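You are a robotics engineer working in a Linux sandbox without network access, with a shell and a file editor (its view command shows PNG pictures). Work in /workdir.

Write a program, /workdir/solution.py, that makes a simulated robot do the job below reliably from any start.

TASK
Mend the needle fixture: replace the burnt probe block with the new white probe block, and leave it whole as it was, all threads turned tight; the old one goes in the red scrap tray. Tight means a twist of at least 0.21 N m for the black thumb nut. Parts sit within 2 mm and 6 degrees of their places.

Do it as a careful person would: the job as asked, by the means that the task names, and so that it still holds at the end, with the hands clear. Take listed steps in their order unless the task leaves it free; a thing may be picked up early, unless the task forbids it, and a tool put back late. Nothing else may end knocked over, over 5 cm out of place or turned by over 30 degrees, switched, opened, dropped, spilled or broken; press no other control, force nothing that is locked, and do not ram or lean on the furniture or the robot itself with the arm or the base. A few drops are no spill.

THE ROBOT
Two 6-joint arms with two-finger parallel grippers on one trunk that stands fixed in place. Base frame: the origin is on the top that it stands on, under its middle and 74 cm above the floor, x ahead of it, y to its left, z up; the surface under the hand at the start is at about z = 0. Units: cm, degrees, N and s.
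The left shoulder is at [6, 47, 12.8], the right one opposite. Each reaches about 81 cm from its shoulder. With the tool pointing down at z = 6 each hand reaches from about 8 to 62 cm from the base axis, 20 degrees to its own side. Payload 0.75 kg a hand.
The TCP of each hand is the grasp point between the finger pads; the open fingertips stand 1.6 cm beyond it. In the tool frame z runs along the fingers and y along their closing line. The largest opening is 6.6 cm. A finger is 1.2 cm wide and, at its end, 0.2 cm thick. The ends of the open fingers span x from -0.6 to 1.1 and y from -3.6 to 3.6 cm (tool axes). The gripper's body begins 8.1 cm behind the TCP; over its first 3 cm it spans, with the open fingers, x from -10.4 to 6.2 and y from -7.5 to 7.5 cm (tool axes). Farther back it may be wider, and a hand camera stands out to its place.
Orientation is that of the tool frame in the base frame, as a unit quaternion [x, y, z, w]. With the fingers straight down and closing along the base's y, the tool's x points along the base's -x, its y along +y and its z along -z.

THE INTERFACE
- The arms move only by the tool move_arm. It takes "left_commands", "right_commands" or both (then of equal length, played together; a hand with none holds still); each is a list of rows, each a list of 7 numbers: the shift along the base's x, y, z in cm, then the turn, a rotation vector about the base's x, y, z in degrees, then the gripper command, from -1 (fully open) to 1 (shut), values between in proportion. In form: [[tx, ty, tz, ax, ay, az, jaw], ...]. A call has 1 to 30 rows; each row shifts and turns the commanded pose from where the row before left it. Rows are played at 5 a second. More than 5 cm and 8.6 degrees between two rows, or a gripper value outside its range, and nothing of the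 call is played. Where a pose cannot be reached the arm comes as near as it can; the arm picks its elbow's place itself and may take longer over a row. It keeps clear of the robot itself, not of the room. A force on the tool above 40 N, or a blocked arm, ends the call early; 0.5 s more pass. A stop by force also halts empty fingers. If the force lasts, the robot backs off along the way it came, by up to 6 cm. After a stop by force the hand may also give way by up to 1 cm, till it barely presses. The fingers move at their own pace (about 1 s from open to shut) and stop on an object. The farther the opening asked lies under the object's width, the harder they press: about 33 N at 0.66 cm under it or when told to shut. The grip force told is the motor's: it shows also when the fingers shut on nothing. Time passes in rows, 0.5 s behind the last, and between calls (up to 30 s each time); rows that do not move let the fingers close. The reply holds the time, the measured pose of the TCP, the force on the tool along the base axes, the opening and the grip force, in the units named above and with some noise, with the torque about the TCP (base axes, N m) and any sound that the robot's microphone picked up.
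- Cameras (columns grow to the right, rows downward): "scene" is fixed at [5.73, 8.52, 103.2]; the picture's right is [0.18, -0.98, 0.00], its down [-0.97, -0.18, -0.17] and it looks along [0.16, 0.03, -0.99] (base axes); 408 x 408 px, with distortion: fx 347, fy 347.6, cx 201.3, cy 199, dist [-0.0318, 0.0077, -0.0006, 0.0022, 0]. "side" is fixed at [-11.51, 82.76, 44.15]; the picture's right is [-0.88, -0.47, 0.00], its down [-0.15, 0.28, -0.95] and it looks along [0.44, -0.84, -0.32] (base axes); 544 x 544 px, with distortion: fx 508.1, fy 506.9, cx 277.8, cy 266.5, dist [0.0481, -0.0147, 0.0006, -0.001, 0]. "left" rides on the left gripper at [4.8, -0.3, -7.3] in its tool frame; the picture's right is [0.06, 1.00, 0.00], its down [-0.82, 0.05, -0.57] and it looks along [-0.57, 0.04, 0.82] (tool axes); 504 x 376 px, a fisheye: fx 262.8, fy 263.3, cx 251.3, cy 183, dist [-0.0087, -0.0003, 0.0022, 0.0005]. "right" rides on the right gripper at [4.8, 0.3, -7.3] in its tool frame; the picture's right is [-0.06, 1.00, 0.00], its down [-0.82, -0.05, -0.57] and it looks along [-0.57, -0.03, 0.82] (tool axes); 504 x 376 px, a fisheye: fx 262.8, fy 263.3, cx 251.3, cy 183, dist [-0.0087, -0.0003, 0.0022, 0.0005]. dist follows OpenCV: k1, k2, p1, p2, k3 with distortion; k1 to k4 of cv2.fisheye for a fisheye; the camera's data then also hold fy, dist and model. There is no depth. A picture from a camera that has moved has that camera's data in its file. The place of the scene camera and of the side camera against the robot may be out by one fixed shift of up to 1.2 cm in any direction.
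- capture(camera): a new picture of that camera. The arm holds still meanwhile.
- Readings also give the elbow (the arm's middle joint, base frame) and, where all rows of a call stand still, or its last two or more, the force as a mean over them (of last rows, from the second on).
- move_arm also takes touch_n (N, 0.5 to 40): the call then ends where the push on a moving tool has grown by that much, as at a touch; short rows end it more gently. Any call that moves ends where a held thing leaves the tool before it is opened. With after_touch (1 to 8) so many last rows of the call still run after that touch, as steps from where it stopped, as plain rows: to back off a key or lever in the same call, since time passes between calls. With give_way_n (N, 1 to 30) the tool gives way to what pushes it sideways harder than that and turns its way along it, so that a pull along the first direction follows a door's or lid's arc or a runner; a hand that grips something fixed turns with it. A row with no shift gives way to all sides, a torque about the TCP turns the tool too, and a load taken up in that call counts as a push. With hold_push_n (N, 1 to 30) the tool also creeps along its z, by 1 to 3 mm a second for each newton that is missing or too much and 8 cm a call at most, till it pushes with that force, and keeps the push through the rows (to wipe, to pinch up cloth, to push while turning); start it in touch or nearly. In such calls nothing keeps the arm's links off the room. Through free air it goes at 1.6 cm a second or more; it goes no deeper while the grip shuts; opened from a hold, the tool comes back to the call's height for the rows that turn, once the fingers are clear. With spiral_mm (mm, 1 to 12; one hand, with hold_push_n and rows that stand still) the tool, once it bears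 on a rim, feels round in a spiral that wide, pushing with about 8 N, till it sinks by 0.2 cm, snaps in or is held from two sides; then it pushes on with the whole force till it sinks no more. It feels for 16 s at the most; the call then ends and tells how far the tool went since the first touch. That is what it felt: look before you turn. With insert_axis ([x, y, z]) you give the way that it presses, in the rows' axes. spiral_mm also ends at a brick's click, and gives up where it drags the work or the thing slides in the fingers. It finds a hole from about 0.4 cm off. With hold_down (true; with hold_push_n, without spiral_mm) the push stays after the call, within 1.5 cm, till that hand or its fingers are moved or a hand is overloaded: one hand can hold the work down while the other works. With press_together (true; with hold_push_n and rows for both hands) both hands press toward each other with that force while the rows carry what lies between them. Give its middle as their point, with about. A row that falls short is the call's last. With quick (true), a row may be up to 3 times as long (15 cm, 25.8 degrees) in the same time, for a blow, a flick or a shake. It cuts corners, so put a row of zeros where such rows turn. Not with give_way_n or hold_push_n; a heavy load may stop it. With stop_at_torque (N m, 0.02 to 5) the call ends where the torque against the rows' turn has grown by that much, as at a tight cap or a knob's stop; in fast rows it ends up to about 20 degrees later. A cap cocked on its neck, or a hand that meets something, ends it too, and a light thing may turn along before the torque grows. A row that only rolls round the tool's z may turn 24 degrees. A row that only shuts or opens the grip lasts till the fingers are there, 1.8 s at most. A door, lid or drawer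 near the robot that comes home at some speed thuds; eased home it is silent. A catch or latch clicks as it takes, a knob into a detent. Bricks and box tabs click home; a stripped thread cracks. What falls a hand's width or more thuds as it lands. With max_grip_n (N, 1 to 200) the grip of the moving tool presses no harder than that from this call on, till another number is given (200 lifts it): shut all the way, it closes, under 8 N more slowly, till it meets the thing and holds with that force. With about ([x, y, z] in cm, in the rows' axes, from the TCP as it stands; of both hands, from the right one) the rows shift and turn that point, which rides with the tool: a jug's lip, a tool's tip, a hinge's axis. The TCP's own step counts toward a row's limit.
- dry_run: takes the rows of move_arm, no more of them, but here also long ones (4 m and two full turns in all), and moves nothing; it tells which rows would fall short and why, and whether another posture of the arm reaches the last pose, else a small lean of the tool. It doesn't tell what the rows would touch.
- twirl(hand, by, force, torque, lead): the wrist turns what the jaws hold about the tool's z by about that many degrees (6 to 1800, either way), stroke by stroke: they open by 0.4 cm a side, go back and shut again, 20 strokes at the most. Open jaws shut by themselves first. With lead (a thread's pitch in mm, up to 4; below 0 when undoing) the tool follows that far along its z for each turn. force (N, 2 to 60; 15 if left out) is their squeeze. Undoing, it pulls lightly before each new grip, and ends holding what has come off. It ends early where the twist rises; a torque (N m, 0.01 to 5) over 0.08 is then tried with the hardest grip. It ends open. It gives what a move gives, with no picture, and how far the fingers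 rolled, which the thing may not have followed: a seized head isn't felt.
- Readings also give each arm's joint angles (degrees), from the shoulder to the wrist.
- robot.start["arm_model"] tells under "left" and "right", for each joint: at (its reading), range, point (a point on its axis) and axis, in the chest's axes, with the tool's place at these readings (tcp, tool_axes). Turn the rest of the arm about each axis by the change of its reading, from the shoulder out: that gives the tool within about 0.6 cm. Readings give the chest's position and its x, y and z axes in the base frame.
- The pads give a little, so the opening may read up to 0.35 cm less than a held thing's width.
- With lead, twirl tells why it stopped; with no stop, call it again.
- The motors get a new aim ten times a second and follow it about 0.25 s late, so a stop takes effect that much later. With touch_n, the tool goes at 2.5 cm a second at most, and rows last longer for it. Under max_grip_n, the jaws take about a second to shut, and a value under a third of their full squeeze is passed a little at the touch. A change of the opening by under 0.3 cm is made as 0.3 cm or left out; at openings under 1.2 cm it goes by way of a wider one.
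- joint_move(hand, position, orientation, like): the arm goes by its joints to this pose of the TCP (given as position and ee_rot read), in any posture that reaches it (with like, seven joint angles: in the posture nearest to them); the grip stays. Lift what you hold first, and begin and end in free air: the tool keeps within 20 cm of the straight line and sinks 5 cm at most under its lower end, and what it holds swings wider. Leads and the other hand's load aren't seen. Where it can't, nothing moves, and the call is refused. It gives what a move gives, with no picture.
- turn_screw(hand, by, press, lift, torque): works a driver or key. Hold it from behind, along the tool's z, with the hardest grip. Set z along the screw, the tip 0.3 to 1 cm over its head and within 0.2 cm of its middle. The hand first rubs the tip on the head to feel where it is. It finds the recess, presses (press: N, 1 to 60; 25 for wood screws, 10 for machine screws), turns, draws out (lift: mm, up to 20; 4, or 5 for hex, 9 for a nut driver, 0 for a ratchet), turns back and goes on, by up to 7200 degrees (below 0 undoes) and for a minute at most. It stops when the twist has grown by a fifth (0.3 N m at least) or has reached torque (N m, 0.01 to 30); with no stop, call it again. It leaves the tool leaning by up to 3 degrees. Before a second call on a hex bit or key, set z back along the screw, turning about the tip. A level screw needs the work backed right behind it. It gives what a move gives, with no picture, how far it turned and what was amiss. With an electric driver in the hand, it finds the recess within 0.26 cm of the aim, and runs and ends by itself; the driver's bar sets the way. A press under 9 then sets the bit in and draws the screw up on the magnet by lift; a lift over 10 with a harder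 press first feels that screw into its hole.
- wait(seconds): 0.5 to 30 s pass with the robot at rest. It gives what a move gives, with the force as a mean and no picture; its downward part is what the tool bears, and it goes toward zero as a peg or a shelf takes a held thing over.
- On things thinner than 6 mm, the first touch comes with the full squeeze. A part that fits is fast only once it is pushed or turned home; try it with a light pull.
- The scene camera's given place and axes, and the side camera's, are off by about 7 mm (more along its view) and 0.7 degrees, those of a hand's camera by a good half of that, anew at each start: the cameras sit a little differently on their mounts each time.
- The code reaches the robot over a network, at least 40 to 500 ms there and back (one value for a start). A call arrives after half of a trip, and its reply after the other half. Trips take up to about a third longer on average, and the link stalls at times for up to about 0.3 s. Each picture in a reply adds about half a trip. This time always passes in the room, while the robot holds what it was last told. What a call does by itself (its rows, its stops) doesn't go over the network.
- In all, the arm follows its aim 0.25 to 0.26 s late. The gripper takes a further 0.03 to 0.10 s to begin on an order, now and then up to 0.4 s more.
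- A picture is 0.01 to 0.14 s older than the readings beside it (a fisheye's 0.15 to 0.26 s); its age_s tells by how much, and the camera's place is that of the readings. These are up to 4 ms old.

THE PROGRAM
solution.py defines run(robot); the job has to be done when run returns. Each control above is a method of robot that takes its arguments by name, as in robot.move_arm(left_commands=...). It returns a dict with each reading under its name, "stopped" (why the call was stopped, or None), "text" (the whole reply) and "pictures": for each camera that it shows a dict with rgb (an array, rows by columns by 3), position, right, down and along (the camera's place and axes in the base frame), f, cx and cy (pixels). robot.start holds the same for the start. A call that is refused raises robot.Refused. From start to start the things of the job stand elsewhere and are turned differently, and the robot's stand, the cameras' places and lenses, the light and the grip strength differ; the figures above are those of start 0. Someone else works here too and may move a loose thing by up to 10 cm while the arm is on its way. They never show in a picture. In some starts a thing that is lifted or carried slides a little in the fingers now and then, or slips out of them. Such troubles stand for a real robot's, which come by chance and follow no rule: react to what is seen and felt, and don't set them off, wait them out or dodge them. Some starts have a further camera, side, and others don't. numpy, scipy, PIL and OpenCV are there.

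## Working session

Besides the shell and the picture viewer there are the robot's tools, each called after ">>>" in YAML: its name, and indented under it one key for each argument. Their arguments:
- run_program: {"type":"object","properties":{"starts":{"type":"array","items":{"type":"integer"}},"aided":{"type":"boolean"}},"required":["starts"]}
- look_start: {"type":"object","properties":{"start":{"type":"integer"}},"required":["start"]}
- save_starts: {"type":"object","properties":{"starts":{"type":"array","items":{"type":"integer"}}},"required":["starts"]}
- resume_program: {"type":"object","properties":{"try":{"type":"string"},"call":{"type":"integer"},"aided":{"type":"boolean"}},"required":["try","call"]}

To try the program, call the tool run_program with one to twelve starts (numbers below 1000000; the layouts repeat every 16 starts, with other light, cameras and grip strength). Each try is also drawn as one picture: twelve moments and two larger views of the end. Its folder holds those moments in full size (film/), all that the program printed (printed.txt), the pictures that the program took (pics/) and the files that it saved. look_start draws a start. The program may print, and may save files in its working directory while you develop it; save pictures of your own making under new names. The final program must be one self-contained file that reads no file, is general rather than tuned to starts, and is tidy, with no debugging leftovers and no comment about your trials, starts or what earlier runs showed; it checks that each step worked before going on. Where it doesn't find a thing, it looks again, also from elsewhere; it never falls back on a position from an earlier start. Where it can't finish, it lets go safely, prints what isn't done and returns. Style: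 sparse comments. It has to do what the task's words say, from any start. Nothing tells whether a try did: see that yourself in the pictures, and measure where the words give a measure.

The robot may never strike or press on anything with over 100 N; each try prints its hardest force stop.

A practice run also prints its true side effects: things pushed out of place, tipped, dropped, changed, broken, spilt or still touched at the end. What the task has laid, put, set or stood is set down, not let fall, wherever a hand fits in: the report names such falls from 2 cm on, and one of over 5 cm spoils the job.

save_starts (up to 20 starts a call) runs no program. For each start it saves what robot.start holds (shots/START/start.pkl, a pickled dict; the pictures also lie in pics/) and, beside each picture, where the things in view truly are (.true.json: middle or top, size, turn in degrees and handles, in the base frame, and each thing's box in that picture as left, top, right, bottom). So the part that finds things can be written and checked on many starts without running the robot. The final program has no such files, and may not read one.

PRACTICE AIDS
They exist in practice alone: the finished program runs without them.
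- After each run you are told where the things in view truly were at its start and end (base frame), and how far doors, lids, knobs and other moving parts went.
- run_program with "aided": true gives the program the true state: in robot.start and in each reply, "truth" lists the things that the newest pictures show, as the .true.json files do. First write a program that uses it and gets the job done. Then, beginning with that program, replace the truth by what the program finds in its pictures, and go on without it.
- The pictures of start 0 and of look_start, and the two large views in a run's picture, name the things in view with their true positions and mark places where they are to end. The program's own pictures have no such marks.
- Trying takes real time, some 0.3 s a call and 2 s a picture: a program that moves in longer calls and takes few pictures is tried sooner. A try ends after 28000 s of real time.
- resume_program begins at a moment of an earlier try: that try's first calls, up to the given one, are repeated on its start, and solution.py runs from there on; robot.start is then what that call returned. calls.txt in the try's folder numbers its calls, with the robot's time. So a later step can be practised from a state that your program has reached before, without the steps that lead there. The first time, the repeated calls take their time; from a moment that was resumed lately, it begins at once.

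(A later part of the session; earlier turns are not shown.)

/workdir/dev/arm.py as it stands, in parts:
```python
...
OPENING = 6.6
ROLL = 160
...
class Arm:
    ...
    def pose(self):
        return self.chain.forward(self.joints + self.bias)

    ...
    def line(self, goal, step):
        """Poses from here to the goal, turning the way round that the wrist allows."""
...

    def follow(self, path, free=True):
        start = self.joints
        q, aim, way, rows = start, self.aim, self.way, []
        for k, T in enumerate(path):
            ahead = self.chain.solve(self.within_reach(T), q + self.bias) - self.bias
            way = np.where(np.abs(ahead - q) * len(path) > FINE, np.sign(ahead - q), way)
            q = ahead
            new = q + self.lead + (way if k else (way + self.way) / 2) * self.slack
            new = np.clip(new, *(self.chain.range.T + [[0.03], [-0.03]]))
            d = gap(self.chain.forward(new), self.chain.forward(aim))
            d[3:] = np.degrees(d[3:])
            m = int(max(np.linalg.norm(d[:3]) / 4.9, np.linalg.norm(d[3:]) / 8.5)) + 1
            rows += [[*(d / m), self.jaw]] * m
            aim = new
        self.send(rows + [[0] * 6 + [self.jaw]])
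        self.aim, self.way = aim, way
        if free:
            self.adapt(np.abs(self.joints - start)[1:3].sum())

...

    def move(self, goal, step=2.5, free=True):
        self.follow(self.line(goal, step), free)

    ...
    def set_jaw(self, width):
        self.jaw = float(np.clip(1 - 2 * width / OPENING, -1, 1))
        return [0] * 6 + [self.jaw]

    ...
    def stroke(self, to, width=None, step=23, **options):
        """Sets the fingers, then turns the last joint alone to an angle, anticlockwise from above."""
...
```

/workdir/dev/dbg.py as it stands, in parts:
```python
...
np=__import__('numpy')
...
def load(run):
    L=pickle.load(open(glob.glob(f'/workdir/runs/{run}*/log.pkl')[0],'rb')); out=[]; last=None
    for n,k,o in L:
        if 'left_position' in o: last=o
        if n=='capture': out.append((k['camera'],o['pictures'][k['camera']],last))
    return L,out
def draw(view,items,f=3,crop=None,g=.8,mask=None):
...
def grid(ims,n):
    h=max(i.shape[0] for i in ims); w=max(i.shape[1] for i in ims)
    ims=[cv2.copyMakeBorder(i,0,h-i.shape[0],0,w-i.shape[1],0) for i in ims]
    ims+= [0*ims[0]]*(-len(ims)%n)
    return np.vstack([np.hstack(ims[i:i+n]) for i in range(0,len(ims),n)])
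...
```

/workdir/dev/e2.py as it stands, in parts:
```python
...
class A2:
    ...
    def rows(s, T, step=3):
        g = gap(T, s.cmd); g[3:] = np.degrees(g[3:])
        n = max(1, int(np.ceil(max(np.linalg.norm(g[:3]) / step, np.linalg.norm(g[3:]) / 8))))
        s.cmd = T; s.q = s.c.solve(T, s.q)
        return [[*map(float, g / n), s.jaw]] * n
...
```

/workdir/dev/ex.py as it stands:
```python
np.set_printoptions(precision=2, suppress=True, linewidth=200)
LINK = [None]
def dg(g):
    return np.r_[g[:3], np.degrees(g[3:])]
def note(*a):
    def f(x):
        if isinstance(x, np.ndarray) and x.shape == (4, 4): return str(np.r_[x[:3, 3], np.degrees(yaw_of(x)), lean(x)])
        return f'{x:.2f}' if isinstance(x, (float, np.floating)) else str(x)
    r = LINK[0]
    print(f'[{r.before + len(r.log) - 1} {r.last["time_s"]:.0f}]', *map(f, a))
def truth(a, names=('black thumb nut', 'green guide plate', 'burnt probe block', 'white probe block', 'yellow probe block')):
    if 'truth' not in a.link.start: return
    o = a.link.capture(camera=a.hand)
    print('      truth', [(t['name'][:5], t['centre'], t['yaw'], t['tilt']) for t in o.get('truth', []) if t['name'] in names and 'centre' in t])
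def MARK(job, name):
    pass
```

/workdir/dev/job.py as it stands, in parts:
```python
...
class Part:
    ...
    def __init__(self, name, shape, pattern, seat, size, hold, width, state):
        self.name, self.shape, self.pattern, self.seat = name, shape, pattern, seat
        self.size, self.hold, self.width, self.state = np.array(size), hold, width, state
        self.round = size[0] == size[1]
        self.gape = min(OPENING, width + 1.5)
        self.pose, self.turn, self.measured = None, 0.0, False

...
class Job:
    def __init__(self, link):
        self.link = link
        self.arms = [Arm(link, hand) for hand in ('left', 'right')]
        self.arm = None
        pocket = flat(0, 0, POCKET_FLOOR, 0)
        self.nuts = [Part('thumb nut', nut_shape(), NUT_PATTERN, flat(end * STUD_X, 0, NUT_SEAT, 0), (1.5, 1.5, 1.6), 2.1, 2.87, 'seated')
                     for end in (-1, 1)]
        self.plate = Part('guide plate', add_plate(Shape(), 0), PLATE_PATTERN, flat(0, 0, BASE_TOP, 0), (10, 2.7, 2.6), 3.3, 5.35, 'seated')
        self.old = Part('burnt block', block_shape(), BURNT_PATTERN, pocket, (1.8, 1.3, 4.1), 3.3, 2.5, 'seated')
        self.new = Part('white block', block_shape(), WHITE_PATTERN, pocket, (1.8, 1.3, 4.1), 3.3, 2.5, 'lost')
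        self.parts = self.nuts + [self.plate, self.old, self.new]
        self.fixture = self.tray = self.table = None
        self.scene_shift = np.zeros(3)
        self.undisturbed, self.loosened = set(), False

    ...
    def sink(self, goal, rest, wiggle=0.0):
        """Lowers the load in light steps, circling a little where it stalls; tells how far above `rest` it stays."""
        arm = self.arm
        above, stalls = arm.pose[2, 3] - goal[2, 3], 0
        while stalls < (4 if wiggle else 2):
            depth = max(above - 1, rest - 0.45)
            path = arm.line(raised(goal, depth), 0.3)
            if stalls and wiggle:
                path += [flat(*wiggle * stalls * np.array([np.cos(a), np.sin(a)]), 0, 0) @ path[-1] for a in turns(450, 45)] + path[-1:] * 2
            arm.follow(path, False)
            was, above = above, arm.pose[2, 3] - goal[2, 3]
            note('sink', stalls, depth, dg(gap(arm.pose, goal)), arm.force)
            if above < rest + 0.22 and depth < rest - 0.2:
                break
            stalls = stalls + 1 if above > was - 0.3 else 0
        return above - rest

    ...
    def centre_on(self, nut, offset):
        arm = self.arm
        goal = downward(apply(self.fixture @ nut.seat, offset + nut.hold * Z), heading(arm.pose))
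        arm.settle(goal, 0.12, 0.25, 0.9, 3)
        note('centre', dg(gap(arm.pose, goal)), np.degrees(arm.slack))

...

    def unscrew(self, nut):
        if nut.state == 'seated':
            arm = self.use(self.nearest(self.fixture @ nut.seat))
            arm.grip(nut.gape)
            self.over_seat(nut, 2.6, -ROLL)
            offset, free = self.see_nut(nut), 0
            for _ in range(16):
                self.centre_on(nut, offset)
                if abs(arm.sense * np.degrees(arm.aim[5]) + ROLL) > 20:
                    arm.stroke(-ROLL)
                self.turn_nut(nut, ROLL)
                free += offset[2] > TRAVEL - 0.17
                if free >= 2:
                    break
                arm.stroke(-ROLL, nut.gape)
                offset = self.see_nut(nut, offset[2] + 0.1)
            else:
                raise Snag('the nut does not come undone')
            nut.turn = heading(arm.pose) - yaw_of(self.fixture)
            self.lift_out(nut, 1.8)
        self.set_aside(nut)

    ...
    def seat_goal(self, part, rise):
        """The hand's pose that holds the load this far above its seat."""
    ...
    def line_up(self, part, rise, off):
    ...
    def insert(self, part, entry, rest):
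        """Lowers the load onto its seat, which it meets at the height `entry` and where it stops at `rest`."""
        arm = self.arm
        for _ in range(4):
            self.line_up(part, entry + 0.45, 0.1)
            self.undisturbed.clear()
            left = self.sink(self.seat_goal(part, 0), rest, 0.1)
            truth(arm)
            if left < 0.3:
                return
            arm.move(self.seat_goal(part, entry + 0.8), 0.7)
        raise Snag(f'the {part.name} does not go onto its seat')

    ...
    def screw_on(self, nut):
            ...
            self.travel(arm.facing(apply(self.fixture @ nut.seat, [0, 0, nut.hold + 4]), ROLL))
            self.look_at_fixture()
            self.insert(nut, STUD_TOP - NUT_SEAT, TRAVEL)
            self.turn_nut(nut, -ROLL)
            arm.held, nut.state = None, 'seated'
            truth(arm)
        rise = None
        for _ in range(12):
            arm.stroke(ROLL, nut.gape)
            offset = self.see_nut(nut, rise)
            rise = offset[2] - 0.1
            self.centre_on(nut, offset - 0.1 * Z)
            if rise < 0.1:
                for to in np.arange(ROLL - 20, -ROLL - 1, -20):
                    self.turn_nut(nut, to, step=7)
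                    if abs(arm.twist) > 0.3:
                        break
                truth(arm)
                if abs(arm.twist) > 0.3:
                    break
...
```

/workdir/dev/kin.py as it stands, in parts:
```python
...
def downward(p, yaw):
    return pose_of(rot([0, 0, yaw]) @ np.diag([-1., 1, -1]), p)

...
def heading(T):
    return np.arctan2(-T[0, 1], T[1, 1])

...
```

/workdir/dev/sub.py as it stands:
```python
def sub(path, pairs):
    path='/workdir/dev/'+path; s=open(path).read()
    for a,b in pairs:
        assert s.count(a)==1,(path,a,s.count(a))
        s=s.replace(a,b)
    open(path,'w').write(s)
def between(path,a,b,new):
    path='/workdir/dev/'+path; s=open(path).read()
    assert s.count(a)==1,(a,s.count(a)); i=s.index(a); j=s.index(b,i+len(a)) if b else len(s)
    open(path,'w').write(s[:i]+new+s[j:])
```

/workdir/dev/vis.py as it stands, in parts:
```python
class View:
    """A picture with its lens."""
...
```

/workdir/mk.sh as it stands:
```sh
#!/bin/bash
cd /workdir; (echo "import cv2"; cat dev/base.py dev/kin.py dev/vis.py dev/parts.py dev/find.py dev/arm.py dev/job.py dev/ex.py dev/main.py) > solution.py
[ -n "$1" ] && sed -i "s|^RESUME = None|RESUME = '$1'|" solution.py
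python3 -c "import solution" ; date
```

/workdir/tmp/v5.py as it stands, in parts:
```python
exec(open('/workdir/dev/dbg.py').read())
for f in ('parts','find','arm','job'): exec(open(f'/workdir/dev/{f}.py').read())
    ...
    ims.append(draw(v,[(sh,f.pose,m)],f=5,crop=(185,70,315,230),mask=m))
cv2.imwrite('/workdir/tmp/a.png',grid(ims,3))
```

>>> resume_program:
  try: "016_start2"
  call: 225
  aided: true

```text
start 2: the program crashed; ended at 525 s after 93 calls; force stops 0; side effects: nf blue is still touched; nf nut is still touched; picture: runs/017_start2/film.png
truly, at the start (base frame, cm): needle fixture middle [31.6, 3.8, 3.5], turned -90.0 degrees; blue probe block middle [31.3, 8.8, 3.9], turned -90.0 degrees; white probe block middle [24.2, -23.4, 2.1], turned 140.0 degrees; yellow probe block middle [31.3, -1.2, 3.9], turned -90.0 degrees; green guide plate middle [31.3, 3.8, 4.3], turned -90.0 degrees; black thumb nut middle [31.3, 12.6, 6.4], turned -90.0 degrees; black thumb nut middle [31.3, -5.0, 6.4], turned -90.0 degrees; burnt probe block middle [31.3, 3.8, 3.9], turned -90.0 degrees; red scrap tray top [13.7, -6.3, 0.4], turned -112.0 degrees; fixture leaflet middle [55.7, -12.8, 13.3], turned -106.0 degrees; red scrap tray middle [13.7, -6.3, 1.4], turned -112.0 degrees
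truly, at the end (base frame, cm): needle fixture middle [33.9, 7.7, 3.5], turned -85.0 degrees; blue probe block middle [33.3, 12.7, 4.0], turned -85.0 degrees; white probe block middle [33.5, 7.6, 3.9], turned 95.0 degrees; yellow probe block middle [34.0, 2.6, 3.9], turned -85.0 degrees; green guide plate middle [33.6, 7.6, 4.5], turned -85.0 degrees; black thumb nut middle [32.8, 16.4, 6.6], turned 39.0 degrees; black thumb nut middle [9.3, -21.1, 0.8], turned -64.0 degrees; burnt probe block middle [13.5, -6.4, 2.5], turned -23.0 degrees; red scrap tray top [13.7, -6.3, 0.4], turned -112.0 degrees; red scrap tray middle [13.7, -6.3, 1.4], turned -112.0 degrees; fixture leaflet middle [55.7, -12.8, 13.3], turned -106.0 degrees; needle bin middle [63.5, 42.0, 3.0], turned -90.0 degrees
-64.0, 0), ('burnt', [13.5, -6.4, 2.5], -23.0, 0)]
[298 489] see 68 1.00 [ 0.   -0.   -0.02  0.02  0.01 -0.  ] [ 34.09   5.89   0.02 -82.6    0.02] [0.02 0.02 0.03]
[298 489] seated 59 0.87 [-0.    0.01  0.56 -0.   -0.01 -0.  ]
[300 492] centre [-0.02 -0.03  0.07  0.04 -0.23 -0.1 ] [0.09 1.02 0.29 0.17 0.19 0.2 ]
[301 496] turned False [ 0.2 -1.5  1.7] 0.07 2.88 -158.31
      truth [('white', [33.2, 6.1, 3.9], 95.0, 0), ('yello', [33.7, 1.2, 3.9], -85.0, 0), ('green', [33.2, 6.2, 4.3], -85.0, 0), ('black', [32.4, 14.9, 6.8], -23.0, 0), ('black', [9.3, -21.1, 0.8], -64.0, 0), ('burnt', [13.5, -6.4, 2.5], -23.0, 0)]
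[304 500] see 77 1.00 [-0.   -0.   -0.03  0.02 -0.    0.  ] [ 33.8    5.98   0.03 -83.61   0.02] [0.02 0.02 0.03]
[304 500] seated 63 0.93 [-0.    0.01  0.46  0.   -0.01  0.  ]
[307 504] centre [ 0.08 -0.05  0.06 -0.09 -0.23  0.  ] [0.12 1.03 0.3  0.17 0.2  0.2 ]
[308 509] turned False [-1.1 -1.1  0.1] 0.07 2.82 -157.74
      truth [('white', [32.8, 6.2, 3.9], 97.0, 0), ('yello', [33.5, 1.3, 3.9], -83.0, 0), ('green', [32.9, 6.3, 4.3], -83.0, 0), ('black', [31.8, 15.0, 6.7], 17.0, 0), ('black', [9.3, -21.1, 0.8], -64.0, 0), ('burnt', [13.5, -6.4, 2.5], -23.0, 0)]
[311 513] see 68 1.00 [-0.    0.   -0.02 -0.   -0.    0.  ] [ 33.58   6.14   0.02 -80.54   0.  ] [0.03 0.02 0.03]
[311 513] seated 57 0.89 [ 0.01  0.01  0.34  0.   -0.    0.  ]
[314 516] centre [ 0.01  0.   -0.12 -0.08 -0.06 -0.04] [0.12 1.02 0.34 0.17 0.19 0.21]
[315 521] turned False [-2.7  3.2  9.3] 0.04 2.91 -157.57
      truth [('white', [32.8, 6.2, 3.9], 97.0, 0), ('yello', [33.5, 1.3, 3.9], -83.0, 0), ('green', [32.9, 6.3, 4.3], -83.0, 0), ('black', [31.8, 15.0, 6.6], 59.0, 0), ('black', [9.3, -21.1, 0.8], -64.0, 0), ('burnt', [13.5, -6.4, 2.5], -23.0, 0)]
[318 525] see 91 0.88 [ 0.    0.   -0.07 -0.04  0.01  0.  ] [ 34.42   6.43   0.06 -82.28   0.04] [0.04 0.01 0.03]
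[318 525] seated 11 0.58 [ 0.   -0.03  0.01  0.    0.    0.  ]
Traceback (most recent call last):
  File "solution.py", line 1492, in run
    step(*args)
    ~~~~^^^^^^^
  File "solution.py", line 1425, in screw_on
    offset = self.see_nut(nut, rise)
  File "solution.py", line 1231, in see_nut
    raise Snag('the nut is not to be seen on its stud')
<run_path>.Snag: the nut is not to be seen on its stud
```

```bash
cd /workdir; sed -e "s/('yello[^)]*), //; s/, ('black', \[9.3[^)]*)//; s/, ('burnt[^)]*)//" runs/017_start2/printed.txt | cut -c1-170 | head -120
cat > tmp/v1.py <<'E'
import sys
exec(open('/workdir/dev/dbg.py').read())
run=sys.argv[1]; first=int(sys.argv[2]); L=load(run)[0]
ims=[]
for c in sys.argv[3:]:
    n,k,o=L[int(c)-first]; v=View(o['pictures'][k['camera']]); im=draw(v,[],f=1.3); cv2.putText(im,c,(5,25),0,1,(0,255,255),2); ims.append(im)
cv2.imwrite('/workdir/tmp/a.png',grid(ims,3))
E
```

```text
[225 384] ===== put the plate back
[228 388] loose guide plate 0.77 233 1.00 [ 16.67  15.95  -0.11 -89.74   0.21]
[232 393] loose guide plate 0 216 0.94 [ 16.77  15.96  -0.05 -89.59   0.21]
[235 396] loose guide plate 0 216 0.95 [ 16.79  15.96  -0.06 -89.66   0.15]
[238 400] held 204 0.95 [-0.2  -0.   -0.02 -0.    0.22  0.03]
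[240 402] held 193 0.90 [-0.2   0.   -0.02 -0.    0.16  0.03]
[240 402] see 80 1.00 [ 0.03  0.07  0.1  -0.13  0.14 -0.02] [ 31.8    3.68  -0.08 -89.98   0.18] [0.02 0.04 0.05]
[245 408] held 192 0.90 [-0.2  -0.   -0.02 -0.    0.17  0.02]
[245 408] line up 0.19 4.59 [-0.05  0.15  0.14  0.35  0.17 -0.19]
[249 412] held 190 0.89 [-0.2   0.   -0.02 -0.    0.17  0.03]
[249 412] line up 0.24 4.13 [-0.07  0.21 -0.31  0.29  0.24  0.11]
[252 414] held 194 0.91 [-0.2   0.   -0.01 -0.01  0.24  0.03]
[252 414] line up 0.03 4.36 [ 0.01 -0.03 -0.09 -0.02  0.    0.  ]
[253 416] sink 0 3.36 [ 0.05 -0.14  4.07 -0.96 -0.69  0.04] [ 1.9 -3.4 13.3]
[254 420] sink 1 3.07 [-0.02 -0.18  4.06 -1.2  -0.61  0.06] [-2.9  6.7  6. ]
[255 424] sink 2 3.06 [ 0.02 -0.26  4.06 -1.04 -0.76 -0.04] [-0.7 -0.4  8.2]
[256 428] sink 3 3.06 [ 0.03 -0.01  3.16  0.   -0.18  0.17] [-0.5  3.5 -2. ]
[257 430] sink 0 2.16 [ 0.03  0.    2.44 -0.21 -0.44  0.29] [ 1.8 -0.7 -0.7]
[258 432] sink 0 1.44 [ 0.01  0.02  1.8  -0.21 -0.46  0.21] [ 1.  -0.8  0. ]
[259 433] sink 0 0.80 [-0.    0.05  0.95 -0.04 -0.32 -0.02] [ 0.3  0.6 -0.6]
[260 435] sink 0 -0.05 [ 0.04  0.04  0.27 -0.28 -0.28 -0.  ] [-2.1  4.  -1.2]
[261 436] sink 0 -0.45 [ 0.05  0.01  0.09 -0.51 -0.37  0.04] [-1.5  5.2  3.9]
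      truth [('white', [31.3, 3.9, 3.9], 90.0, 0), ('green', [31.3, 3.8, 4.3], -90.0, 1), ('black', [27.6, 25.3, 0.8], -36.0, 0)]
[265 439] see 181 0.99 [ 0.02  0.01  0.   -0.07  0.12  0.  ] [ 31.81   3.75  -0.   -90.05   0.13] [0.02 0.01 0.02]
[265 439] seated 214 0.92 [ 0.1  -0.   -0.03 -0.24 -0.01  0.08]
MARK 8 call 265
[265 439] ===== tighten a nut
[268 444] loose thumb nut 1.00 68 1.00 [27.9  25.07 -0.13  0.    0.1 ]
[271 448] loose thumb nut 0 66 0.97 [27.99 25.2   0.06 -0.    0.72]
[275 451] loose thumb nut 0 61 0.90 [27.98 25.22  0.08  0.    0.98]
[278 454] held 52 0.95 [-0.01  0.08 -0.02 -0.   -0.   -0.  ]
[280 461] held 52 0.96 [-0.01  0.09 -0.05 -0.    0.   -0.  ]
[280 461] see 95 1.00 [ 0.08  0.1  -0.01 -0.05  0.1   0.07] [ 31.72   3.64   0.   -89.99   0.11] [0.02 0.02 0.03]
[284 465] held 52 0.96 [-0.01  0.09 -0.05 -0.    0.   -0.  ]
[284 465] see 89 1.00 [ 0.01  0.05 -0.03 -0.02  0.09  0.1 ] [ 31.73   3.65   0.03 -90.02   0.09] [0.02 0.02 0.03]
[284 465] line up 0.07 1.73 [-0.01  0.06 -0.12  0.17  0.03  0.  ]
[285 467] sink 0 0.73 [ 0.03  0.03  0.72  0.19 -0.01 -0.12] [-0.5  1.3  9.2]
[286 468] sink 0 0.30 [ 0.04  0.04  0.73 -0.03 -0.14 -0.11] [-2.3  4.  13.6]
      truth [('white', [31.3, 3.9, 3.9], 90.0, 0), ('green', [31.3, 3.8, 4.3], -90.0, 0), ('black', [31.3, 12.6, 7.1], 159.0, 0)]
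[288 472] turned False [ 0.9 -0.7 12.5] 0.08 2.82 -157.79
      truth [('white', [31.3, 3.9, 3.9], 90.0, 0), ('green', [31.3, 3.8, 4.3], -90.0, 0), ('black', [31.3, 12.6, 7.0], -163.0, 0)]
[291 476] SEE FAILED 37 0.31
[291 476] see 115 1.00 [-0.   -0.    0.01  0.   -0.01  0.  ] [ 33.63   5.36  -0.01 -83.18   0.01] [0.03 0.01 0.02]
[291 476] seated 25 0.93 [ 0.    0.02  0.64 -0.    0.    0.  ]
[294 481] centre [ 0.01  0.13 -0.11  0.32 -0.03  0.18] [0.09 1.03 0.27 0.17 0.18 0.2 ]
[295 485] turned False [ 6.3 -0.3  5. ] 0.02 2.76 -157.82
      truth [('white', [33.3, 6.0, 3.9], 95.0, 0), ('green', [33.3, 6.0, 4.3], -85.0, 0), ('black', [32.6, 14.8, 6.9], -82.0, 0)]
[298 489] see 68 1.00 [ 0.   -0.   -0.02  0.02  0.01 -0.  ] [ 34.09   5.89   0.02 -82.6    0.02] [0.02 0.02 0.03]
[298 489] seated 59 0.87 [-0.    0.01  0.56 -0.   -0.01 -0.  ]
[300 492] centre [-0.02 -0.03  0.07  0.04 -0.23 -0.1 ] [0.09 1.02 0.29 0.17 0.19 0.2 ]
[301 496] turned False [ 0.2 -1.5  1.7] 0.07 2.88 -158.31
      truth [('white', [33.2, 6.1, 3.9], 95.0, 0), ('green', [33.2, 6.2, 4.3], -85.0, 0), ('black', [32.4, 14.9, 6.8], -23.0, 0)]
[304 500] see 77 1.00 [-0.   -0.   -0.03  0.02 -0.    0.  ] [ 33.8    5.98   0.03 -83.61   0.02] [0.02 0.02 0.03]
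[304 500] seated 63 0.93 [-0.    0.01  0.46  0.   -0.01  0.  ]
[307 504] centre [ 0.08 -0.05  0.06 -0.09 -0.23  0.  ] [0.12 1.03 0.3  0.17 0.2  0.2 ]
[308 509] turned False [-1.1 -1.1  0.1] 0.07 2.82 -157.74
      truth [('white', [32.8, 6.2, 3.9], 97.0, 0), ('green', [32.9, 6.3, 4.3], -83.0, 0), ('black', [31.8, 15.0, 6.7], 17.0, 0)]
[311 513] see 68 1.00 [-0.    0.   -0.02 -0.   -0.    0.  ] [ 33.58   6.14   0.02 -80.54   0.  ] [0.03 0.02 0.03]
[311 513] seated 57 0.89 [ 0.01  0.01  0.34  0.   -0.    0.  ]
[314 516] centre [ 0.01  0.   -0.12 -0.08 -0.06 -0.04] [0.12 1.02 0.34 0.17 0.19 0.21]
[315 521] turned False [-2.7  3.2  9.3] 0.04 2.91 -157.57
      truth [('white', [32.8, 6.2, 3.9], 97.0, 0), ('green', [32.9, 6.3, 4.3], -83.0, 0), ('black', [31.8, 15.0, 6.6], 59.0, 0)]
[318 525] see 91 0.88 [ 0.    0.   -0.07 -0.04  0.01  0.  ] [ 34.42   6.43   0.06 -82.28   0.04] [0.04 0.01 0.03]
[318 525] seated 11 0.58 [ 0.   -0.03  0.01  0.    0.    0.  ]
Traceback (most recent call last):
  File "solution.py", line 1492, in run
    step(*args)
    ~~~~^^^^^^^
  File "solution.py", line 1425, in screw_on
    offset = self.see_nut(nut, rise)
  File "solution.py", line 1231, in see_nut
    raise Snag('the nut is not to be seen on its stud')
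<run_path>.Snag: the nut is not to be seen on its stud
```

```bash
cd /workdir; cat > tmp/v2.py <<'E'
import sys
exec(open('/workdir/dev/dbg.py').read())
L,c=load(sys.argv[1]); first=int(sys.argv[2])
for j in range(int(sys.argv[3]),int(sys.argv[4])+1):
    n,k,o=L[j-first]
    if n=='move_arm':
        h='left' if 'left_commands' in k else 'right'; rows=np.array(k[h+'_commands'])
        print(j,len(rows),rows[:,:6].sum(0),{a:b for a,b in k.items() if 'comm' not in a},o[h+'_position'],o[h+'_joint angles'],o[h+'_contact_force'],o[h+'_ft_torque'],o[h+'_width'],(o['stopped'] or '')[:60], [l for l in o['text'].split('\n') if 'sound' in l or 'heard' in l])
E
python3 tmp/v2.py 017_start2 225 283 318; python3 tmp/v1.py 017_start2 225 284 291 298 304 311 318
```

```text
283 3 [-0.01 -0.03  0.03 -0.08 -0.01 -0.09] {} [31.84, 12.79, 9.13] [55.1, 18.5, 0.0, 91.6, -4.9, 71.3, 161.6] [-1.1, 1.0, 0.1] [-0.04, -0.08, 0.01] 2.85  []
285 5 [ 0.08 -0.14 -1.05 -0.47 -0.22 -0.04] {} [31.87, 12.75, 8.12] [55.1, 19.2, 0.0, 92.6, -4.9, 69.5, 161.4] [-0.5, 1.3, 9.2] [0.13, 0.12, 0.05] 2.82  []
286 3 [-0.01  0.   -0.43 -0.01  0.01 -0.04] {} [31.87, 12.76, 8.12] [55.0, 19.1, 0.0, 92.8, -4.9, 69.3, 161.4] [-2.3, 4.0, 13.6] [0.15, 0.16, 0.0] 2.82  []
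288 15 [   0.      0.      0.     10.54   16.84 -319.66] {'max_grip_n': 25} [31.97, 12.81, 7.94] [55.0, 19.8, 0.0, 92.0, -5.0, 70.2, -157.8] [0.9, -0.7, 12.5] [0.17, 0.24, 0.08] 2.82  []
290 15 [  0.     0.     0.   -10.53 -16.82 319.38] {} [30.32, 11.55, 7.35] [56.8, 19.8, 0.0, 93.3, -2.9, 68.1, 158.7] [-7.9, -10.3, -1.1] [-0.01, 0.26, -0.41] 4.28  []
292 5 [ 1.03  1.68  1.79 -1.29 -1.14 -3.62] {} [32.79, 14.23, 8.23] [52.7, 17.6, 0.0, 94.9, -4.5, 68.1, 154.7] [3.2, -4.6, -0.8] [-0.07, 0.0, 0.02] 4.4  []
293 3 [-0.24  0.38 -1.64  2.29  1.57  0.75] {} [32.58, 14.7, 8.06] [52.7, 17.5, 0.0, 95.4, -4.8, 68.6, 155.9] [0.1, 0.1, 1.6] [-0.14, -0.08, -0.01] 4.4  []
294 3 [ 0.3  -0.43  0.17 -0.78 -0.5  -0.68] {} [32.69, 14.6, 7.84] [52.7, 17.9, 0.0, 95.3, -5.0, 68.4, 155.7] [-2.2, 2.8, 0.8] [0.09, 0.06, 0.03] 4.4  []
295 15 [   0.      0.      0.     11.56   17.15 -313.55] {'max_grip_n': 25, 'stop_at_torque': 0.2} [33.56, 14.67, 7.74] [52.1, 19.2, 0.0, 93.4, -5.9, 69.6, -157.9] [6.3, -0.3, 5.0] [0.07, -0.06, 0.02] 2.76  []
297 15 [  0.     0.     0.   -11.77 -17.46 319.31] {} [32.9, 14.54, 7.28] [52.5, 18.9, 0.0, 94.8, -4.8, 68.3, 160.0] [0.1, 0.5, -0.7] [-0.08, -0.05, -0.02] 4.37  []
299 3 [ 0.29  0.56  1.27 -1.29 -0.84 -1.02] {} [33.11, 14.87, 8.14] [52.0, 17.5, 0.0, 95.2, -4.9, 68.4, 159.5] [2.2, -4.0, -0.9] [-0.03, -0.03, 0.03] 4.37  []
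300 3 [-0.04  0.07 -0.13  0.04  0.09  0.05] {} [33.02, 14.97, 7.97] [52.0, 17.4, 0.0, 95.7, -4.9, 68.1, 159.5] [3.0, -4.9, 0.4] [0.03, 0.08, 0.02] 4.37  []
301 15 [   0.      0.      0.     16.18   10.25 -317.56] {'max_grip_n': 25, 'stop_at_torque': 0.2} [32.96, 15.15, 7.97] [52.0, 18.0, 0.0, 94.9, -5.0, 69.7, -158.3] [0.2, -1.5, 1.7] [0.18, 0.04, 0.07] 2.88  []
303 15 [  0.     0.     0.   -16.27 -10.31 319.42] {} [33.15, 15.08, 7.85] [51.7, 17.4, 0.0, 95.9, -4.7, 67.6, 160.3] [1.4, -2.1, -1.3] [-0.11, 0.0, 0.01] 4.37  []
305 3 [-0.23  0.03 -0.13  0.02  0.14 -0.94] {} [33.13, 15.1, 7.88] [51.8, 17.4, 0.0, 96.0, -4.8, 67.7, 160.5] [1.7, -3.6, -0.8] [-0.05, -0.09, -0.02] 4.37  []
306 3 [-0.13 -0.01 -0.04  0.02  0.07 -0.1 ] {} [33.08, 15.13, 7.88] [51.8, 17.3, 0.0, 96.0, -4.8, 67.8, 160.5] [0.8, -1.9, -1.4] [-0.07, -0.09, -0.01] 4.37  []
307 3 [-0.09 -0.01 -0.04  0.02  0.07 -0.08] {} [32.98, 15.05, 7.87] [51.9, 17.3, 0.0, 96.0, -4.8, 67.8, 160.5] [2.8, -2.3, -0.4] [-0.05, -0.05, -0.01] 4.37  []
308 15 [   0.      0.      0.     14.87   10.3  -318.69] {'max_grip_n': 25, 'stop_at_torque': 0.2} [32.43, 15.15, 7.88] [52.5, 17.5, 0.0, 95.8, -4.8, 69.4, -157.7] [-1.1, -1.1, 0.1] [0.21, 0.07, 0.07] 2.82  []
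310 15 [  0.     0.     0.   -14.9  -10.33 319.49] {} [32.73, 15.23, 7.7] [52.0, 17.1, 0.0, 96.7, -4.7, 67.5, 160.4] [0.6, -0.4, -2.0] [-0.11, -0.03, 0.02] 4.31  []
312 3 [-0.7   0.11 -0.17  0.04  0.12 -0.57] {} [32.17, 15.33, 7.62] [52.4, 16.5, 0.0, 97.9, -4.5, 67.1, 160.7] [4.1, -3.9, -1.3] [0.08, 0.03, 0.01] 4.31  []
313 3 [ 0.24 -0.33  0.32 -0.49 -0.51  0.06] {} [32.05, 15.21, 7.67] [52.9, 16.4, 0.0, 97.9, -4.9, 67.0, 161.3] [1.5, -1.2, -2.0] [0.02, 0.04, -0.03] 4.31  []
314 3 [ 0.13  0.24 -1.47  1.53  1.29 -0.17] {} [32.25, 15.19, 7.55] [52.6, 16.5, 0.0, 97.9, -4.7, 66.7, 160.9] [-2.8, 2.8, 0.2] [-0.06, -0.06, -0.02] 4.31  []
315 15 [   0.      0.      0.      9.97   16.13 -319.1 ] {'max_grip_n': 25, 'stop_at_torque': 0.2} [32.3, 15.24, 7.45] [52.6, 17.9, 0.0, 96.1, -4.8, 69.2, -157.6] [-2.7, 3.2, 9.3] [0.2, 0.08, 0.04] 2.91  []
317 15 [  0.     0.     0.    -9.98 -16.14 319.44] {} [30.88, 13.74, 7.36] [54.5, 17.2, 0.0, 97.2, -2.8, 66.7, 159.0] [-7.0, -7.9, -3.0] [-0.16, 0.13, -0.32] 4.28  []
```

View /workdir/tmp/a.png

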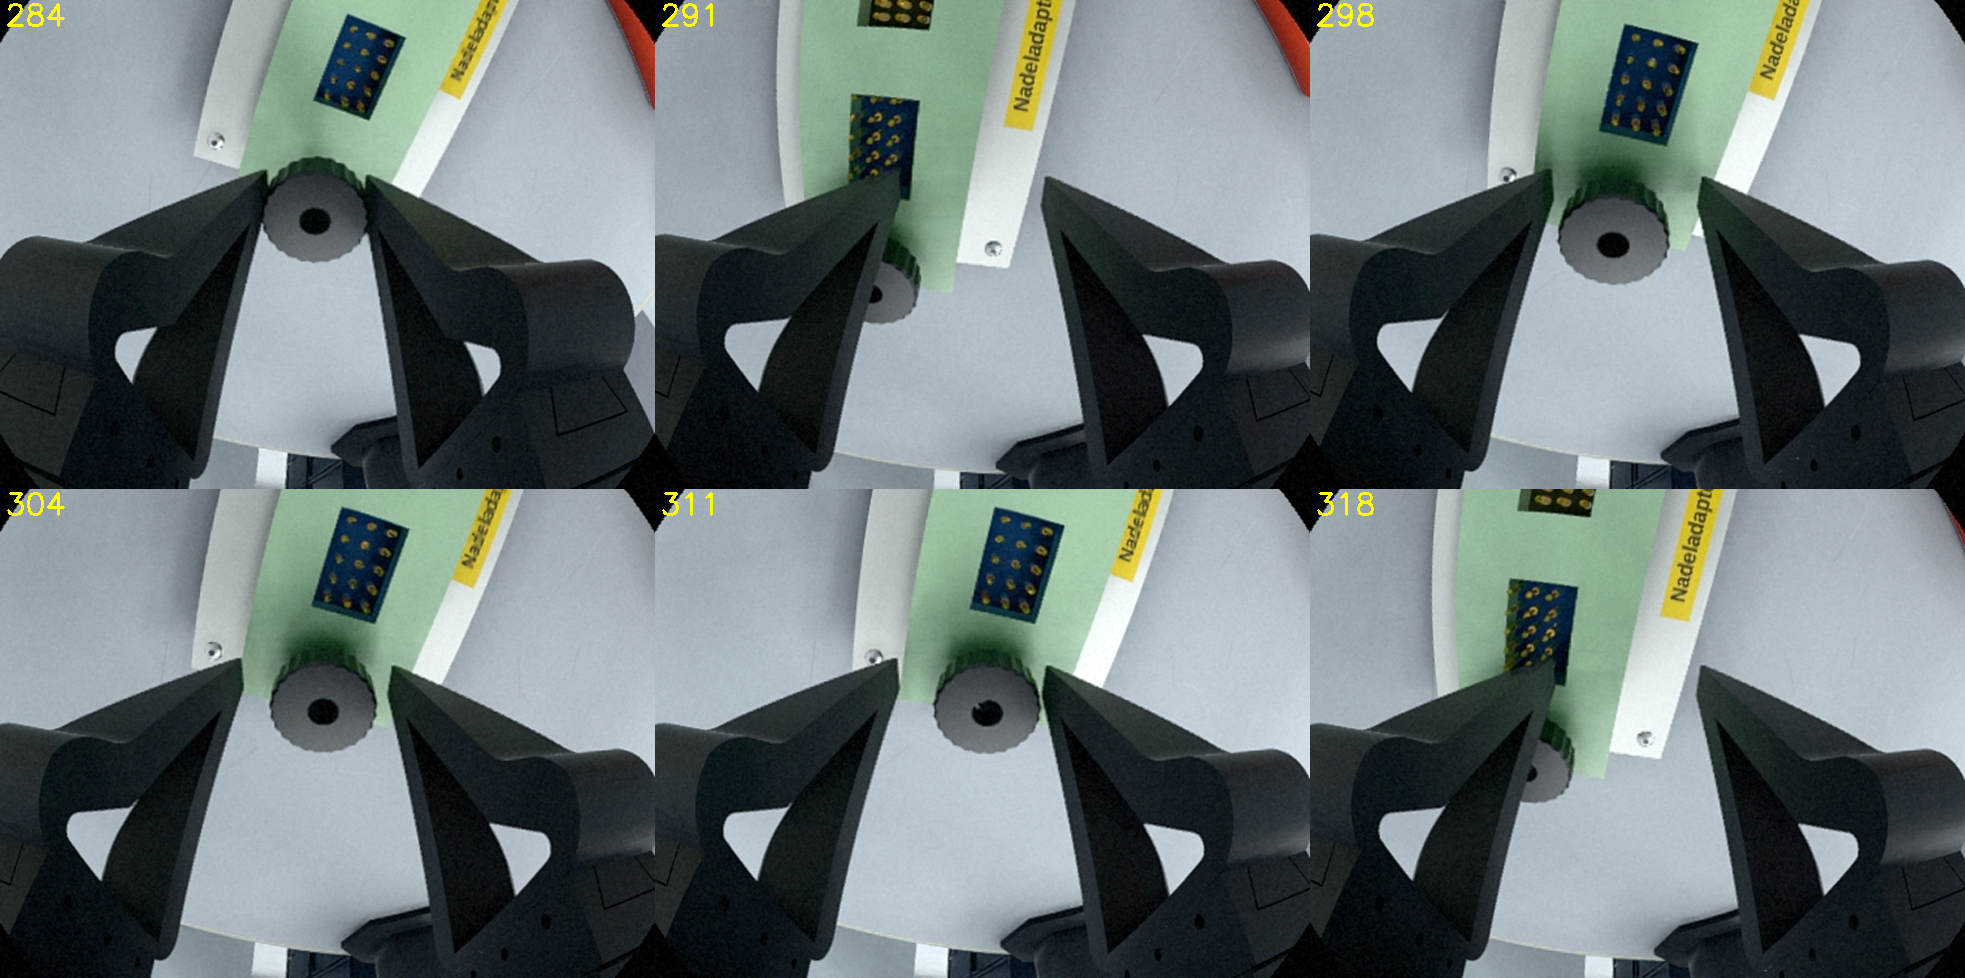

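```bash
cd /workdir/dev; python3 - <<'E'
exec(open('/workdir/dev/sub.py').read())
sub('arm.py',[
("    def follow(self, path, free=True):\n        start = self.joints\n        q, aim, way, rows = start, self.aim, self.way, []\n",
 "    def follow(self, path, free=True, width=None):\n        start = self.joints\n        q, aim, way, rows = start, self.aim, self.way, [] if width is None else [self.set_jaw(width)]\n"),
("""    def move(self, goal, step=2.5, free=True):
        self.follow(self.line(goal, step), free)""","""    def move(self, goal, step=2.5, free=True, width=None):
        self.follow(self.line(goal, step), free, width)"""),
])
sub('job.py',[
("(1.5, 1.5, 1.6), 2.1, 2.87,","(1.5, 1.5, 1.6), 2.2, 2.87,"),
("min(OPENING, width + 1.5)","min(OPENING, width + (1.2 if self.round else 1.5))"),
("""                if abs(arm.sense * np.degrees(arm.aim[5]) + ROLL) > 20:
                    arm.stroke(-ROLL)
""",""),
("                arm.stroke(-ROLL, nut.gape)\n","                self.wind_back(nut, -ROLL)\n"),
("            arm.stroke(ROLL, nut.gape)\n","            self.wind_back(nut, ROLL)\n"),
("    def unscrew(self, nut):",'''    def wind_back(self, nut, to):
        """Lets the nut go and turns the hand back, high enough to pass over the needles."""
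        arm = self.arm
        arm.move(downward(arm.pose[:3, 3] + 1.1 * Z, heading(arm.pose)), 0.6, width=nut.gape)
        arm.stroke(to)

    def unscrew(self, nut):'''),
("            depth = max(above - 1, rest - 0.45)\n","            depth = max(above - (0.45 if stalls else step), rest - 0.4)\n"),
("above, stalls = arm.pose[2, 3] - goal[2, 3], 0\n","above, stalls, step = arm.pose[2, 3] - goal[2, 3], 0, 0.75\n"),
("            stalls = stalls + 1 if above > was - 0.3 else 0\n","            stalls, step = (stalls + 1, 0.75) if above > (was + depth) / 2 - 0.03 else (0, 1.0)\n"),
("self.line_up(part, entry + 0.45, 0.1)","self.line_up(part, entry + 0.35, 0.1)"),
("self.sink(self.seat_goal(part, 0), rest, 0.1)","self.sink(self.seat_goal(part, 0), rest, 0.14)"),
("self.centre_on(nut, offset - 0.1 * Z)","self.centre_on(nut, offset)"),
])
E
cd ..; ./mk.sh 017_start2/mark_8
```

```text
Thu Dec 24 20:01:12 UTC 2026
```

>>> resume_program:
  try: "017_start2"
  call: 265
  aided: true

```text
start 2: the program ran to its end; ended at 717 s after 184 calls; force stops 0; side effects: none; picture: runs/018_start2/film.png
truly, at the start (base frame, cm): needle fixture middle [31.6, 3.8, 3.5], turned -90.0 degrees; blue probe block middle [31.3, 8.8, 3.9], turned -90.0 degrees; white probe block middle [24.2, -23.4, 2.1], turned 140.0 degrees; yellow probe block middle [31.3, -1.2, 3.9], turned -90.0 degrees; green guide plate middle [31.3, 3.8, 4.3], turned -90.0 degrees; black thumb nut middle [31.3, 12.6, 6.4], turned -90.0 degrees; black thumb nut middle [31.3, -5.0, 6.4], turned -90.0 degrees; burnt probe block middle [31.3, 3.8, 3.9], turned -90.0 degrees; red scrap tray top [13.7, -6.3, 0.4], turned -112.0 degrees; fixture leaflet middle [55.7, -12.8, 13.3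], turned -106.0 degrees; red scrap tray middle [13.7, -6.3, 1.4], turned -112.0 degrees
truly, at the end (base frame, cm): needle fixture middle [31.6, 3.9, 3.5], turned -90.0 degrees; blue probe block middle [31.2, 8.8, 3.9], turned -90.0 degrees; white probe block middle [31.2, 3.9, 3.9], turned 90.0 degrees; yellow probe block middle [31.3, -1.1, 3.9], turned -90.0 degrees; green guide plate middle [31.2, 3.8, 4.3], turned -90.0 degrees; black thumb nut middle [31.2, 12.7, 6.4], turned 133.0 degrees; black thumb nut middle [31.3, -4.9, 6.4], turned 60.0 degrees; burnt probe block middle [13.5, -6.4, 2.5], turned -23.0 degrees; red scrap tray top [13.7, -6.3, 0.4], turned -112.0 degrees; needle bin middle [63.5, 42.0, 3.0], turned -90.0 degrees; fixture leaflet middle [55.7, -12.8, 13.3], turned -106.0 degrees; red scrap tray middle [13.7, -6.3, 1.4], turned -112.0 degrees
re [ 0.07 -0.03  0.01  0.28 -0.49 -0.  ] [0.11 1.4  0.1  0.09 0.07 0.13]
[418 670] turned False [0.1 0.8 5.7] 0.05 2.88 158.94
      truth [('white', [31.2, 3.9, 3.9], 90.0, 0), ('yello', [31.3, -1.1, 3.9], -90.0, 0), ('green', [31.2, 3.8, 4.3], -90.0, 0), ('black', [31.2, 12.7, 6.4], 133.0, 0), ('black', [31.3, -4.9, 6.6], -65.0, 0), ('burnt', [13.5, -6.4, 2.5], -23.0, 0)]
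[422 675] see 128 1.00 [ 0.01 -0.01 -0.02  0.09  0.06 -0.  ] [ 30.96   3.81   0.01 -88.72   0.1 ] [0.02 0.02 0.03]
[422 675] seated 56 0.82 [-0.02 -0.    0.22  0.    0.    0.  ]
[423 677] centre [-0.01  0.04  0.18  0.43 -0.2   0.36] [0.11 1.42 0.1  0.09 0.07 0.13]
[424 681] turned False [0.5 1.2 3.4] 0.03 2.82 158.97
      truth [('white', [31.2, 3.9, 3.9], 90.0, 0), ('yello', [31.3, -1.1, 3.9], -90.0, 0), ('green', [31.2, 3.8, 4.3], -90.0, 0), ('black', [31.2, 12.7, 6.4], 133.0, 0), ('black', [31.3, -4.9, 6.5], -24.0, 0), ('burnt', [13.5, -6.4, 2.5], -23.0, 0)]
[428 687] see 129 1.00 [ 0.01 -0.01  0.01  0.06  0.08 -0.  ] [ 31.01   3.83  -0.02 -88.85   0.09] [0.02 0.02 0.03]
[428 687] seated 56 0.82 [-0.02 -0.    0.11  0.   -0.    0.  ]
[429 689] centre [ 0.04 -0.02 -0.05  0.18 -0.16  0.22] [0.11 1.46 0.1  0.09 0.07 0.13]
[430 691] turned False [-0.7  0.6  8. ] 0.02 2.88 -140.99
[431 692] turned False [-2.7 -2.3  5.8] 0.01 2.88 -121.09
[432 694] turned False [-0.4  1.7  9.5] 0.03 2.88 -100.40
[433 695] turned False [0.1 0.6 7.2] 0.04 2.88 -80.24
[434 696] turned False [-2.4 -3.4  0.8] 0.06 2.88 -60.44
[435 698] turned False [-1.1 -2.5  3.5] 0.04 2.88 -40.50
[436 699] turned False [-1.6 -2.9  2.2] 0.02 2.88 -20.33
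[437 700] turned False [-1.7 -3.1  2.4] 0.05 2.88 -0.53
[438 702] turned False [-3.7 -3.6  2.5] 0.02 2.88 19.67
[439 703] turned False [-3.5 -3.   1.4] 0.05 2.88 39.22
[440 705] turned False [-1.6 -1.5  0.7] 0.03 2.88 58.88
[441 706] turned False [0.9 3.7 4.4] 0.03 2.88 78.78
[442 708] turned False [ 0.   1.1 -0.4] 0.15 2.88 98.31
[443 709] turned False [-2.4 -2.2 -0.9] 0.27 2.91 117.68
[444 710] turned False [-0.3  0.5  4.5] 0.41 2.85 137.65
      truth [('white', [31.2, 3.9, 3.9], 90.0, 0), ('yello', [31.3, -1.1, 3.9], -90.0, 0), ('green', [31.2, 3.8, 4.3], -90.0, 0), ('black', [31.2, 12.7, 6.4], 133.0, 0), ('black', [31.3, -4.9, 6.4], 60.0, 0), ('burnt', [13.5, -6.4, 2.5], -23.0, 0)]
[448 713] see 83 1.00 [ 0.02 -0.01 -0.01  0.03  0.1  -0.  ] [ 31.14   3.82   0.01 -90.07   0.1 ] [0.03 0.02 0.03]
[448 713] seated 65 0.96 [-0.02 -0.01 -0.01 -0.   -0.    0.  ]
MARK 10 call 448
```

```bash
cd /workdir; grep -v truth runs/018_start2/printed.txt | cut -c1-150 | grep -v " see \|loose" | head -90
```

```text
[265 439] ===== tighten a nut
[276 453] held 47 0.85 [-0.01  0.02  0.05 -0.    0.   -0.  ]
[278 459] held 55 1.00 [-0.    0.01  0.   -0.    0.   -0.  ]
[282 463] held 53 0.96 [-0.    0.   -0.01 -0.    0.   -0.  ]
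[282 463] line up 0.15 1.71 [-0.01  0.15 -0.04  0.11  0.19  0.  ]
[286 467] held 55 1.00 [-0.    0.   -0.01 -0.01  0.   -0.  ]
[286 467] line up 0.21 1.78 [ 0.02 -0.2   0.03 -0.14 -0.02 -0.  ]
[290 471] held 55 1.00 [-0.    0.   -0.01 -0.01  0.   -0.  ]
[290 471] line up 0.04 1.79 [ 0.04 -0.    0.04 -0.18 -0.14 -0.  ]
[291 472] sink 0 1.04 [ 0.02  0.    1.1  -0.25 -0.11  0.09] [ 0.8 -0.7  1.2]
[292 474] sink 0 0.35 [ 0.01  0.02  0.77 -0.14 -0.18  0.13] [-0.8  4.3 16.4]
[294 478] turned False [-1.7  0.7 16.3] 0.06 2.82 -158.18
[298 483] seated 68 1.00 [-0.    0.03  0.66  0.   -0.01  0.  ]
[300 486] centre [-0.09  0.07 -0.12 -0.21 -0.13  0.03] [0.12 1.1  0.25 0.15 0.13 0.14]
[301 490] turned False [ 3.2 -0.2 11.1] 0.04 2.88 -158.23
[305 495] seated 66 0.97 [ 0.01  0.    0.57  0.   -0.01  0.  ]
[307 497] centre [-0.01 -0.05 -0.18 -0.15 -0.04 -0.03] [0.11 1.14 0.25 0.14 0.1  0.13]
[308 501] turned False [ 1.9 -4.1  7. ] 0.06 2.82 -158.10
[312 507] seated 63 0.93 [-0.01  0.02  0.44 -0.   -0.01  0.  ]
[313 508] centre [ 0.07  0.05  0.25 -0.72 -0.46  0.22] [0.11 1.17 0.24 0.15 0.07 0.13]
[314 512] turned False [-1.2  1.9 10.9] 0.06 2.88 -158.21
[318 518] seated 60 0.88 [ 0.02  0.02  0.35 -0.   -0.    0.  ]
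[321 522] centre [ 0.07  0.06 -0.18  0.02 -0.01  0.19] [0.12 1.2  0.25 0.15 0.1  0.13]
[322 526] turned False [ 4.7 -6.6  7.7] 0.05 2.82 -158.23
[326 531] seated 61 0.90 [ 0.02  0.04  0.25 -0.   -0.    0.  ]
[327 532] centre [ 0.    0.06 -0.09 -0.42 -0.27  0.02] [0.13 1.22 0.17 0.17 0.07 0.13]
[328 536] turned False [ 0.3 -1.4  9.7] 0.04 2.85 -158.32
[332 542] seated 61 0.90 [ 0.01  0.03  0.12 -0.   -0.    0.  ]
[335 546] centre [ 0.01 -0.   -0.11  0.06 -0.18 -0.02] [0.13 1.24 0.2  0.16 0.11 0.06]
[336 547] turned False [-1.  -1.5  5.8] 0.05 2.88 140.96
[337 549] turned False [-4.6  2.2  2.1] 0.02 2.88 120.64
[338 550] turned False [-2.7  2.8  4.4] 0.03 2.91 100.20
[339 552] turned False [-1.   0.1  7.4] 0.04 2.88 80.00
[340 553] turned False [-2.1  1.9 -0.7] 0.00 2.88 59.77
[341 554] turned False [-3.8  3.6 -0.7] 0.05 2.91 39.65
[342 556] turned False [-2.8  2.5 -0.1] 0.02 2.91 19.37
[343 557] turned False [-2.4  3.5  0. ] 0.04 2.91 -0.21
[344 559] turned False [-3.1  2.6  0. ] 0.02 2.91 -20.05
[345 560] turned False [-1.6  2.1 -1. ] 0.08 2.91 -39.93
[346 561] turned False [-0.6  1.8 -0.2] 0.07 2.91 -59.72
[347 563] turned False [ 0.8 -0.5  0.2] 0.06 2.91 -79.31
[348 564] turned False [ 2.4 -2.3  1.9] 0.29 2.91 -98.17
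[349 566] turned False [-1.   0.2  3.1] 0.29 2.85 -117.70
[350 567] turned False [ 4.9 -6.9  6.4] 0.24 2.82 -137.71
[351 569] turned False [  8.9 -10.8  -2.1] 0.55 2.70 -156.92
[355 572] seated 61 0.90 [ 0.    0.03  0.03 -0.   -0.    0.  ]
MARK 9 call 355
[355 572] ===== tighten a nut
[370 595] held 49 0.92 [-0.06 -0.17 -0.13  0.   -0.    0.  ]
[372 600] held 49 0.92 [-0.07 -0.19 -0.12  0.   -0.   -0.  ]
[376 604] held 47 0.89 [-0.07 -0.19 -0.12  0.   -0.   -0.  ]
[376 604] line up 0.16 1.78 [ 0.05 -0.14  0.03 -0.29 -0.12 -0.  ]
[380 608] held 48 0.91 [-0.07 -0.19 -0.12  0.   -0.   -0.  ]
[380 608] line up 0.11 1.71 [ 0.08  0.07 -0.04 -0.01 -0.14  0.  ]
[384 612] held 49 0.92 [-0.07 -0.19 -0.12  0.   -0.   -0.  ]
[384 612] line up 0.16 1.93 [ 0.14  0.06  0.18  0.44 -0.   -0.  ]
[388 616] held 47 0.89 [-0.07 -0.19 -0.12  0.01 -0.   -0.  ]
[388 616] line up 0.09 1.52 [ 0.06 -0.06 -0.23 -0.25 -0.02 -0.  ]
[389 618] sink 0 0.77 [-0.07 -0.    0.88 -0.07 -0.2   0.11] [0.5 1.8 1.5]
[390 619] sink 0 0.35 [-0.06 -0.    0.75  0.07 -0.28  0.  ] [ 1.8  1.2 13.7]
[392 623] turned False [-3.  -3.   6.6] 0.04 2.79 158.90
[396 629] seated 66 0.97 [-0.   -0.02  0.66  0.    0.    0.  ]
[399 633] centre [-0.    0.05  0.05  0.16 -0.17 -0.  ] [0.11 1.28 0.29 0.09 0.08 0.22]
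[400 637] turned False [-0.3  0.1 10.4] 0.03 2.91 159.11
[404 642] seated 63 0.93 [-0.01 -0.02  0.54  0.    0.    0.  ]
[405 643] centre [-0.07 -0.02 -0.01  0.2   0.09  0.62] [0.11 1.3  0.25 0.09 0.07 0.13]
[406 648] turned False [1.9 4.1 5.3] 0.00 2.82 158.94
[410 654] seated 64 0.94 [-0.02 -0.02  0.44  0.    0.    0.  ]
[411 655] centre [-0.06 -0.04 -0.04  0.35  0.02  0.41] [0.11 1.35 0.17 0.09 0.07 0.12]
[412 659] turned False [ 0.9  3.5 11.8] 0.01 2.85 159.14
[416 665] seated 65 0.96 [-0.02 -0.01  0.34  0.    0.    0.  ]
[417 666] centre [ 0.07 -0.03  0.01  0.28 -0.49 -0.  ] [0.11 1.4  0.1  0.09 0.07 0.13]
[418 670] turned False [0.1 0.8 5.7] 0.05 2.88 158.94
[422 675] seated 56 0.82 [-0.02 -0.    0.22  0.    0.    0.  ]
[423 677] centre [-0.01  0.04  0.18  0.43 -0.2   0.36] [0.11 1.42 0.1  0.09 0.07 0.13]
[424 681] turned False [0.5 1.2 3.4] 0.03 2.82 158.97
[428 687] seated 56 0.82 [-0.02 -0.    0.11  0.   -0.    0.  ]
[429 689] centre [ 0.04 -0.02 -0.05  0.18 -0.16  0.22] [0.11 1.46 0.1  0.09 0.07 0.13]
[430 691] turned False [-0.7  0.6  8. ] 0.02 2.88 -140.99
[431 692] turned False [-2.7 -2.3  5.8] 0.01 2.88 -121.09
[432 694] turned False [-0.4  1.7  9.5] 0.03 2.88 -100.40
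[433 695] turned False [0.1 0.6 7.2] 0.04 2.88 -80.24
[434 696] turned False [-2.4 -3.4  0.8] 0.06 2.88 -60.44
[435 698] turned False [-1.1 -2.5  3.5] 0.04 2.88 -40.50
[436 699] turned False [-1.6 -2.9  2.2] 0.02 2.88 -20.33
[437 700] turned False [-1.7 -3.1  2.4] 0.05 2.88 -0.53
[438 702] turned False [-3.7 -3.6  2.5] 0.02 2.88 19.67
[439 703] turned False [-3.5 -3.   1.4] 0.05 2.88 39.22
[440 705] turned False [-1.6 -1.5  0.7] 0.03 2.88 58.88
[441 706] turned False [0.9 3.7 4.4] 0.03 2.88 78.78
```

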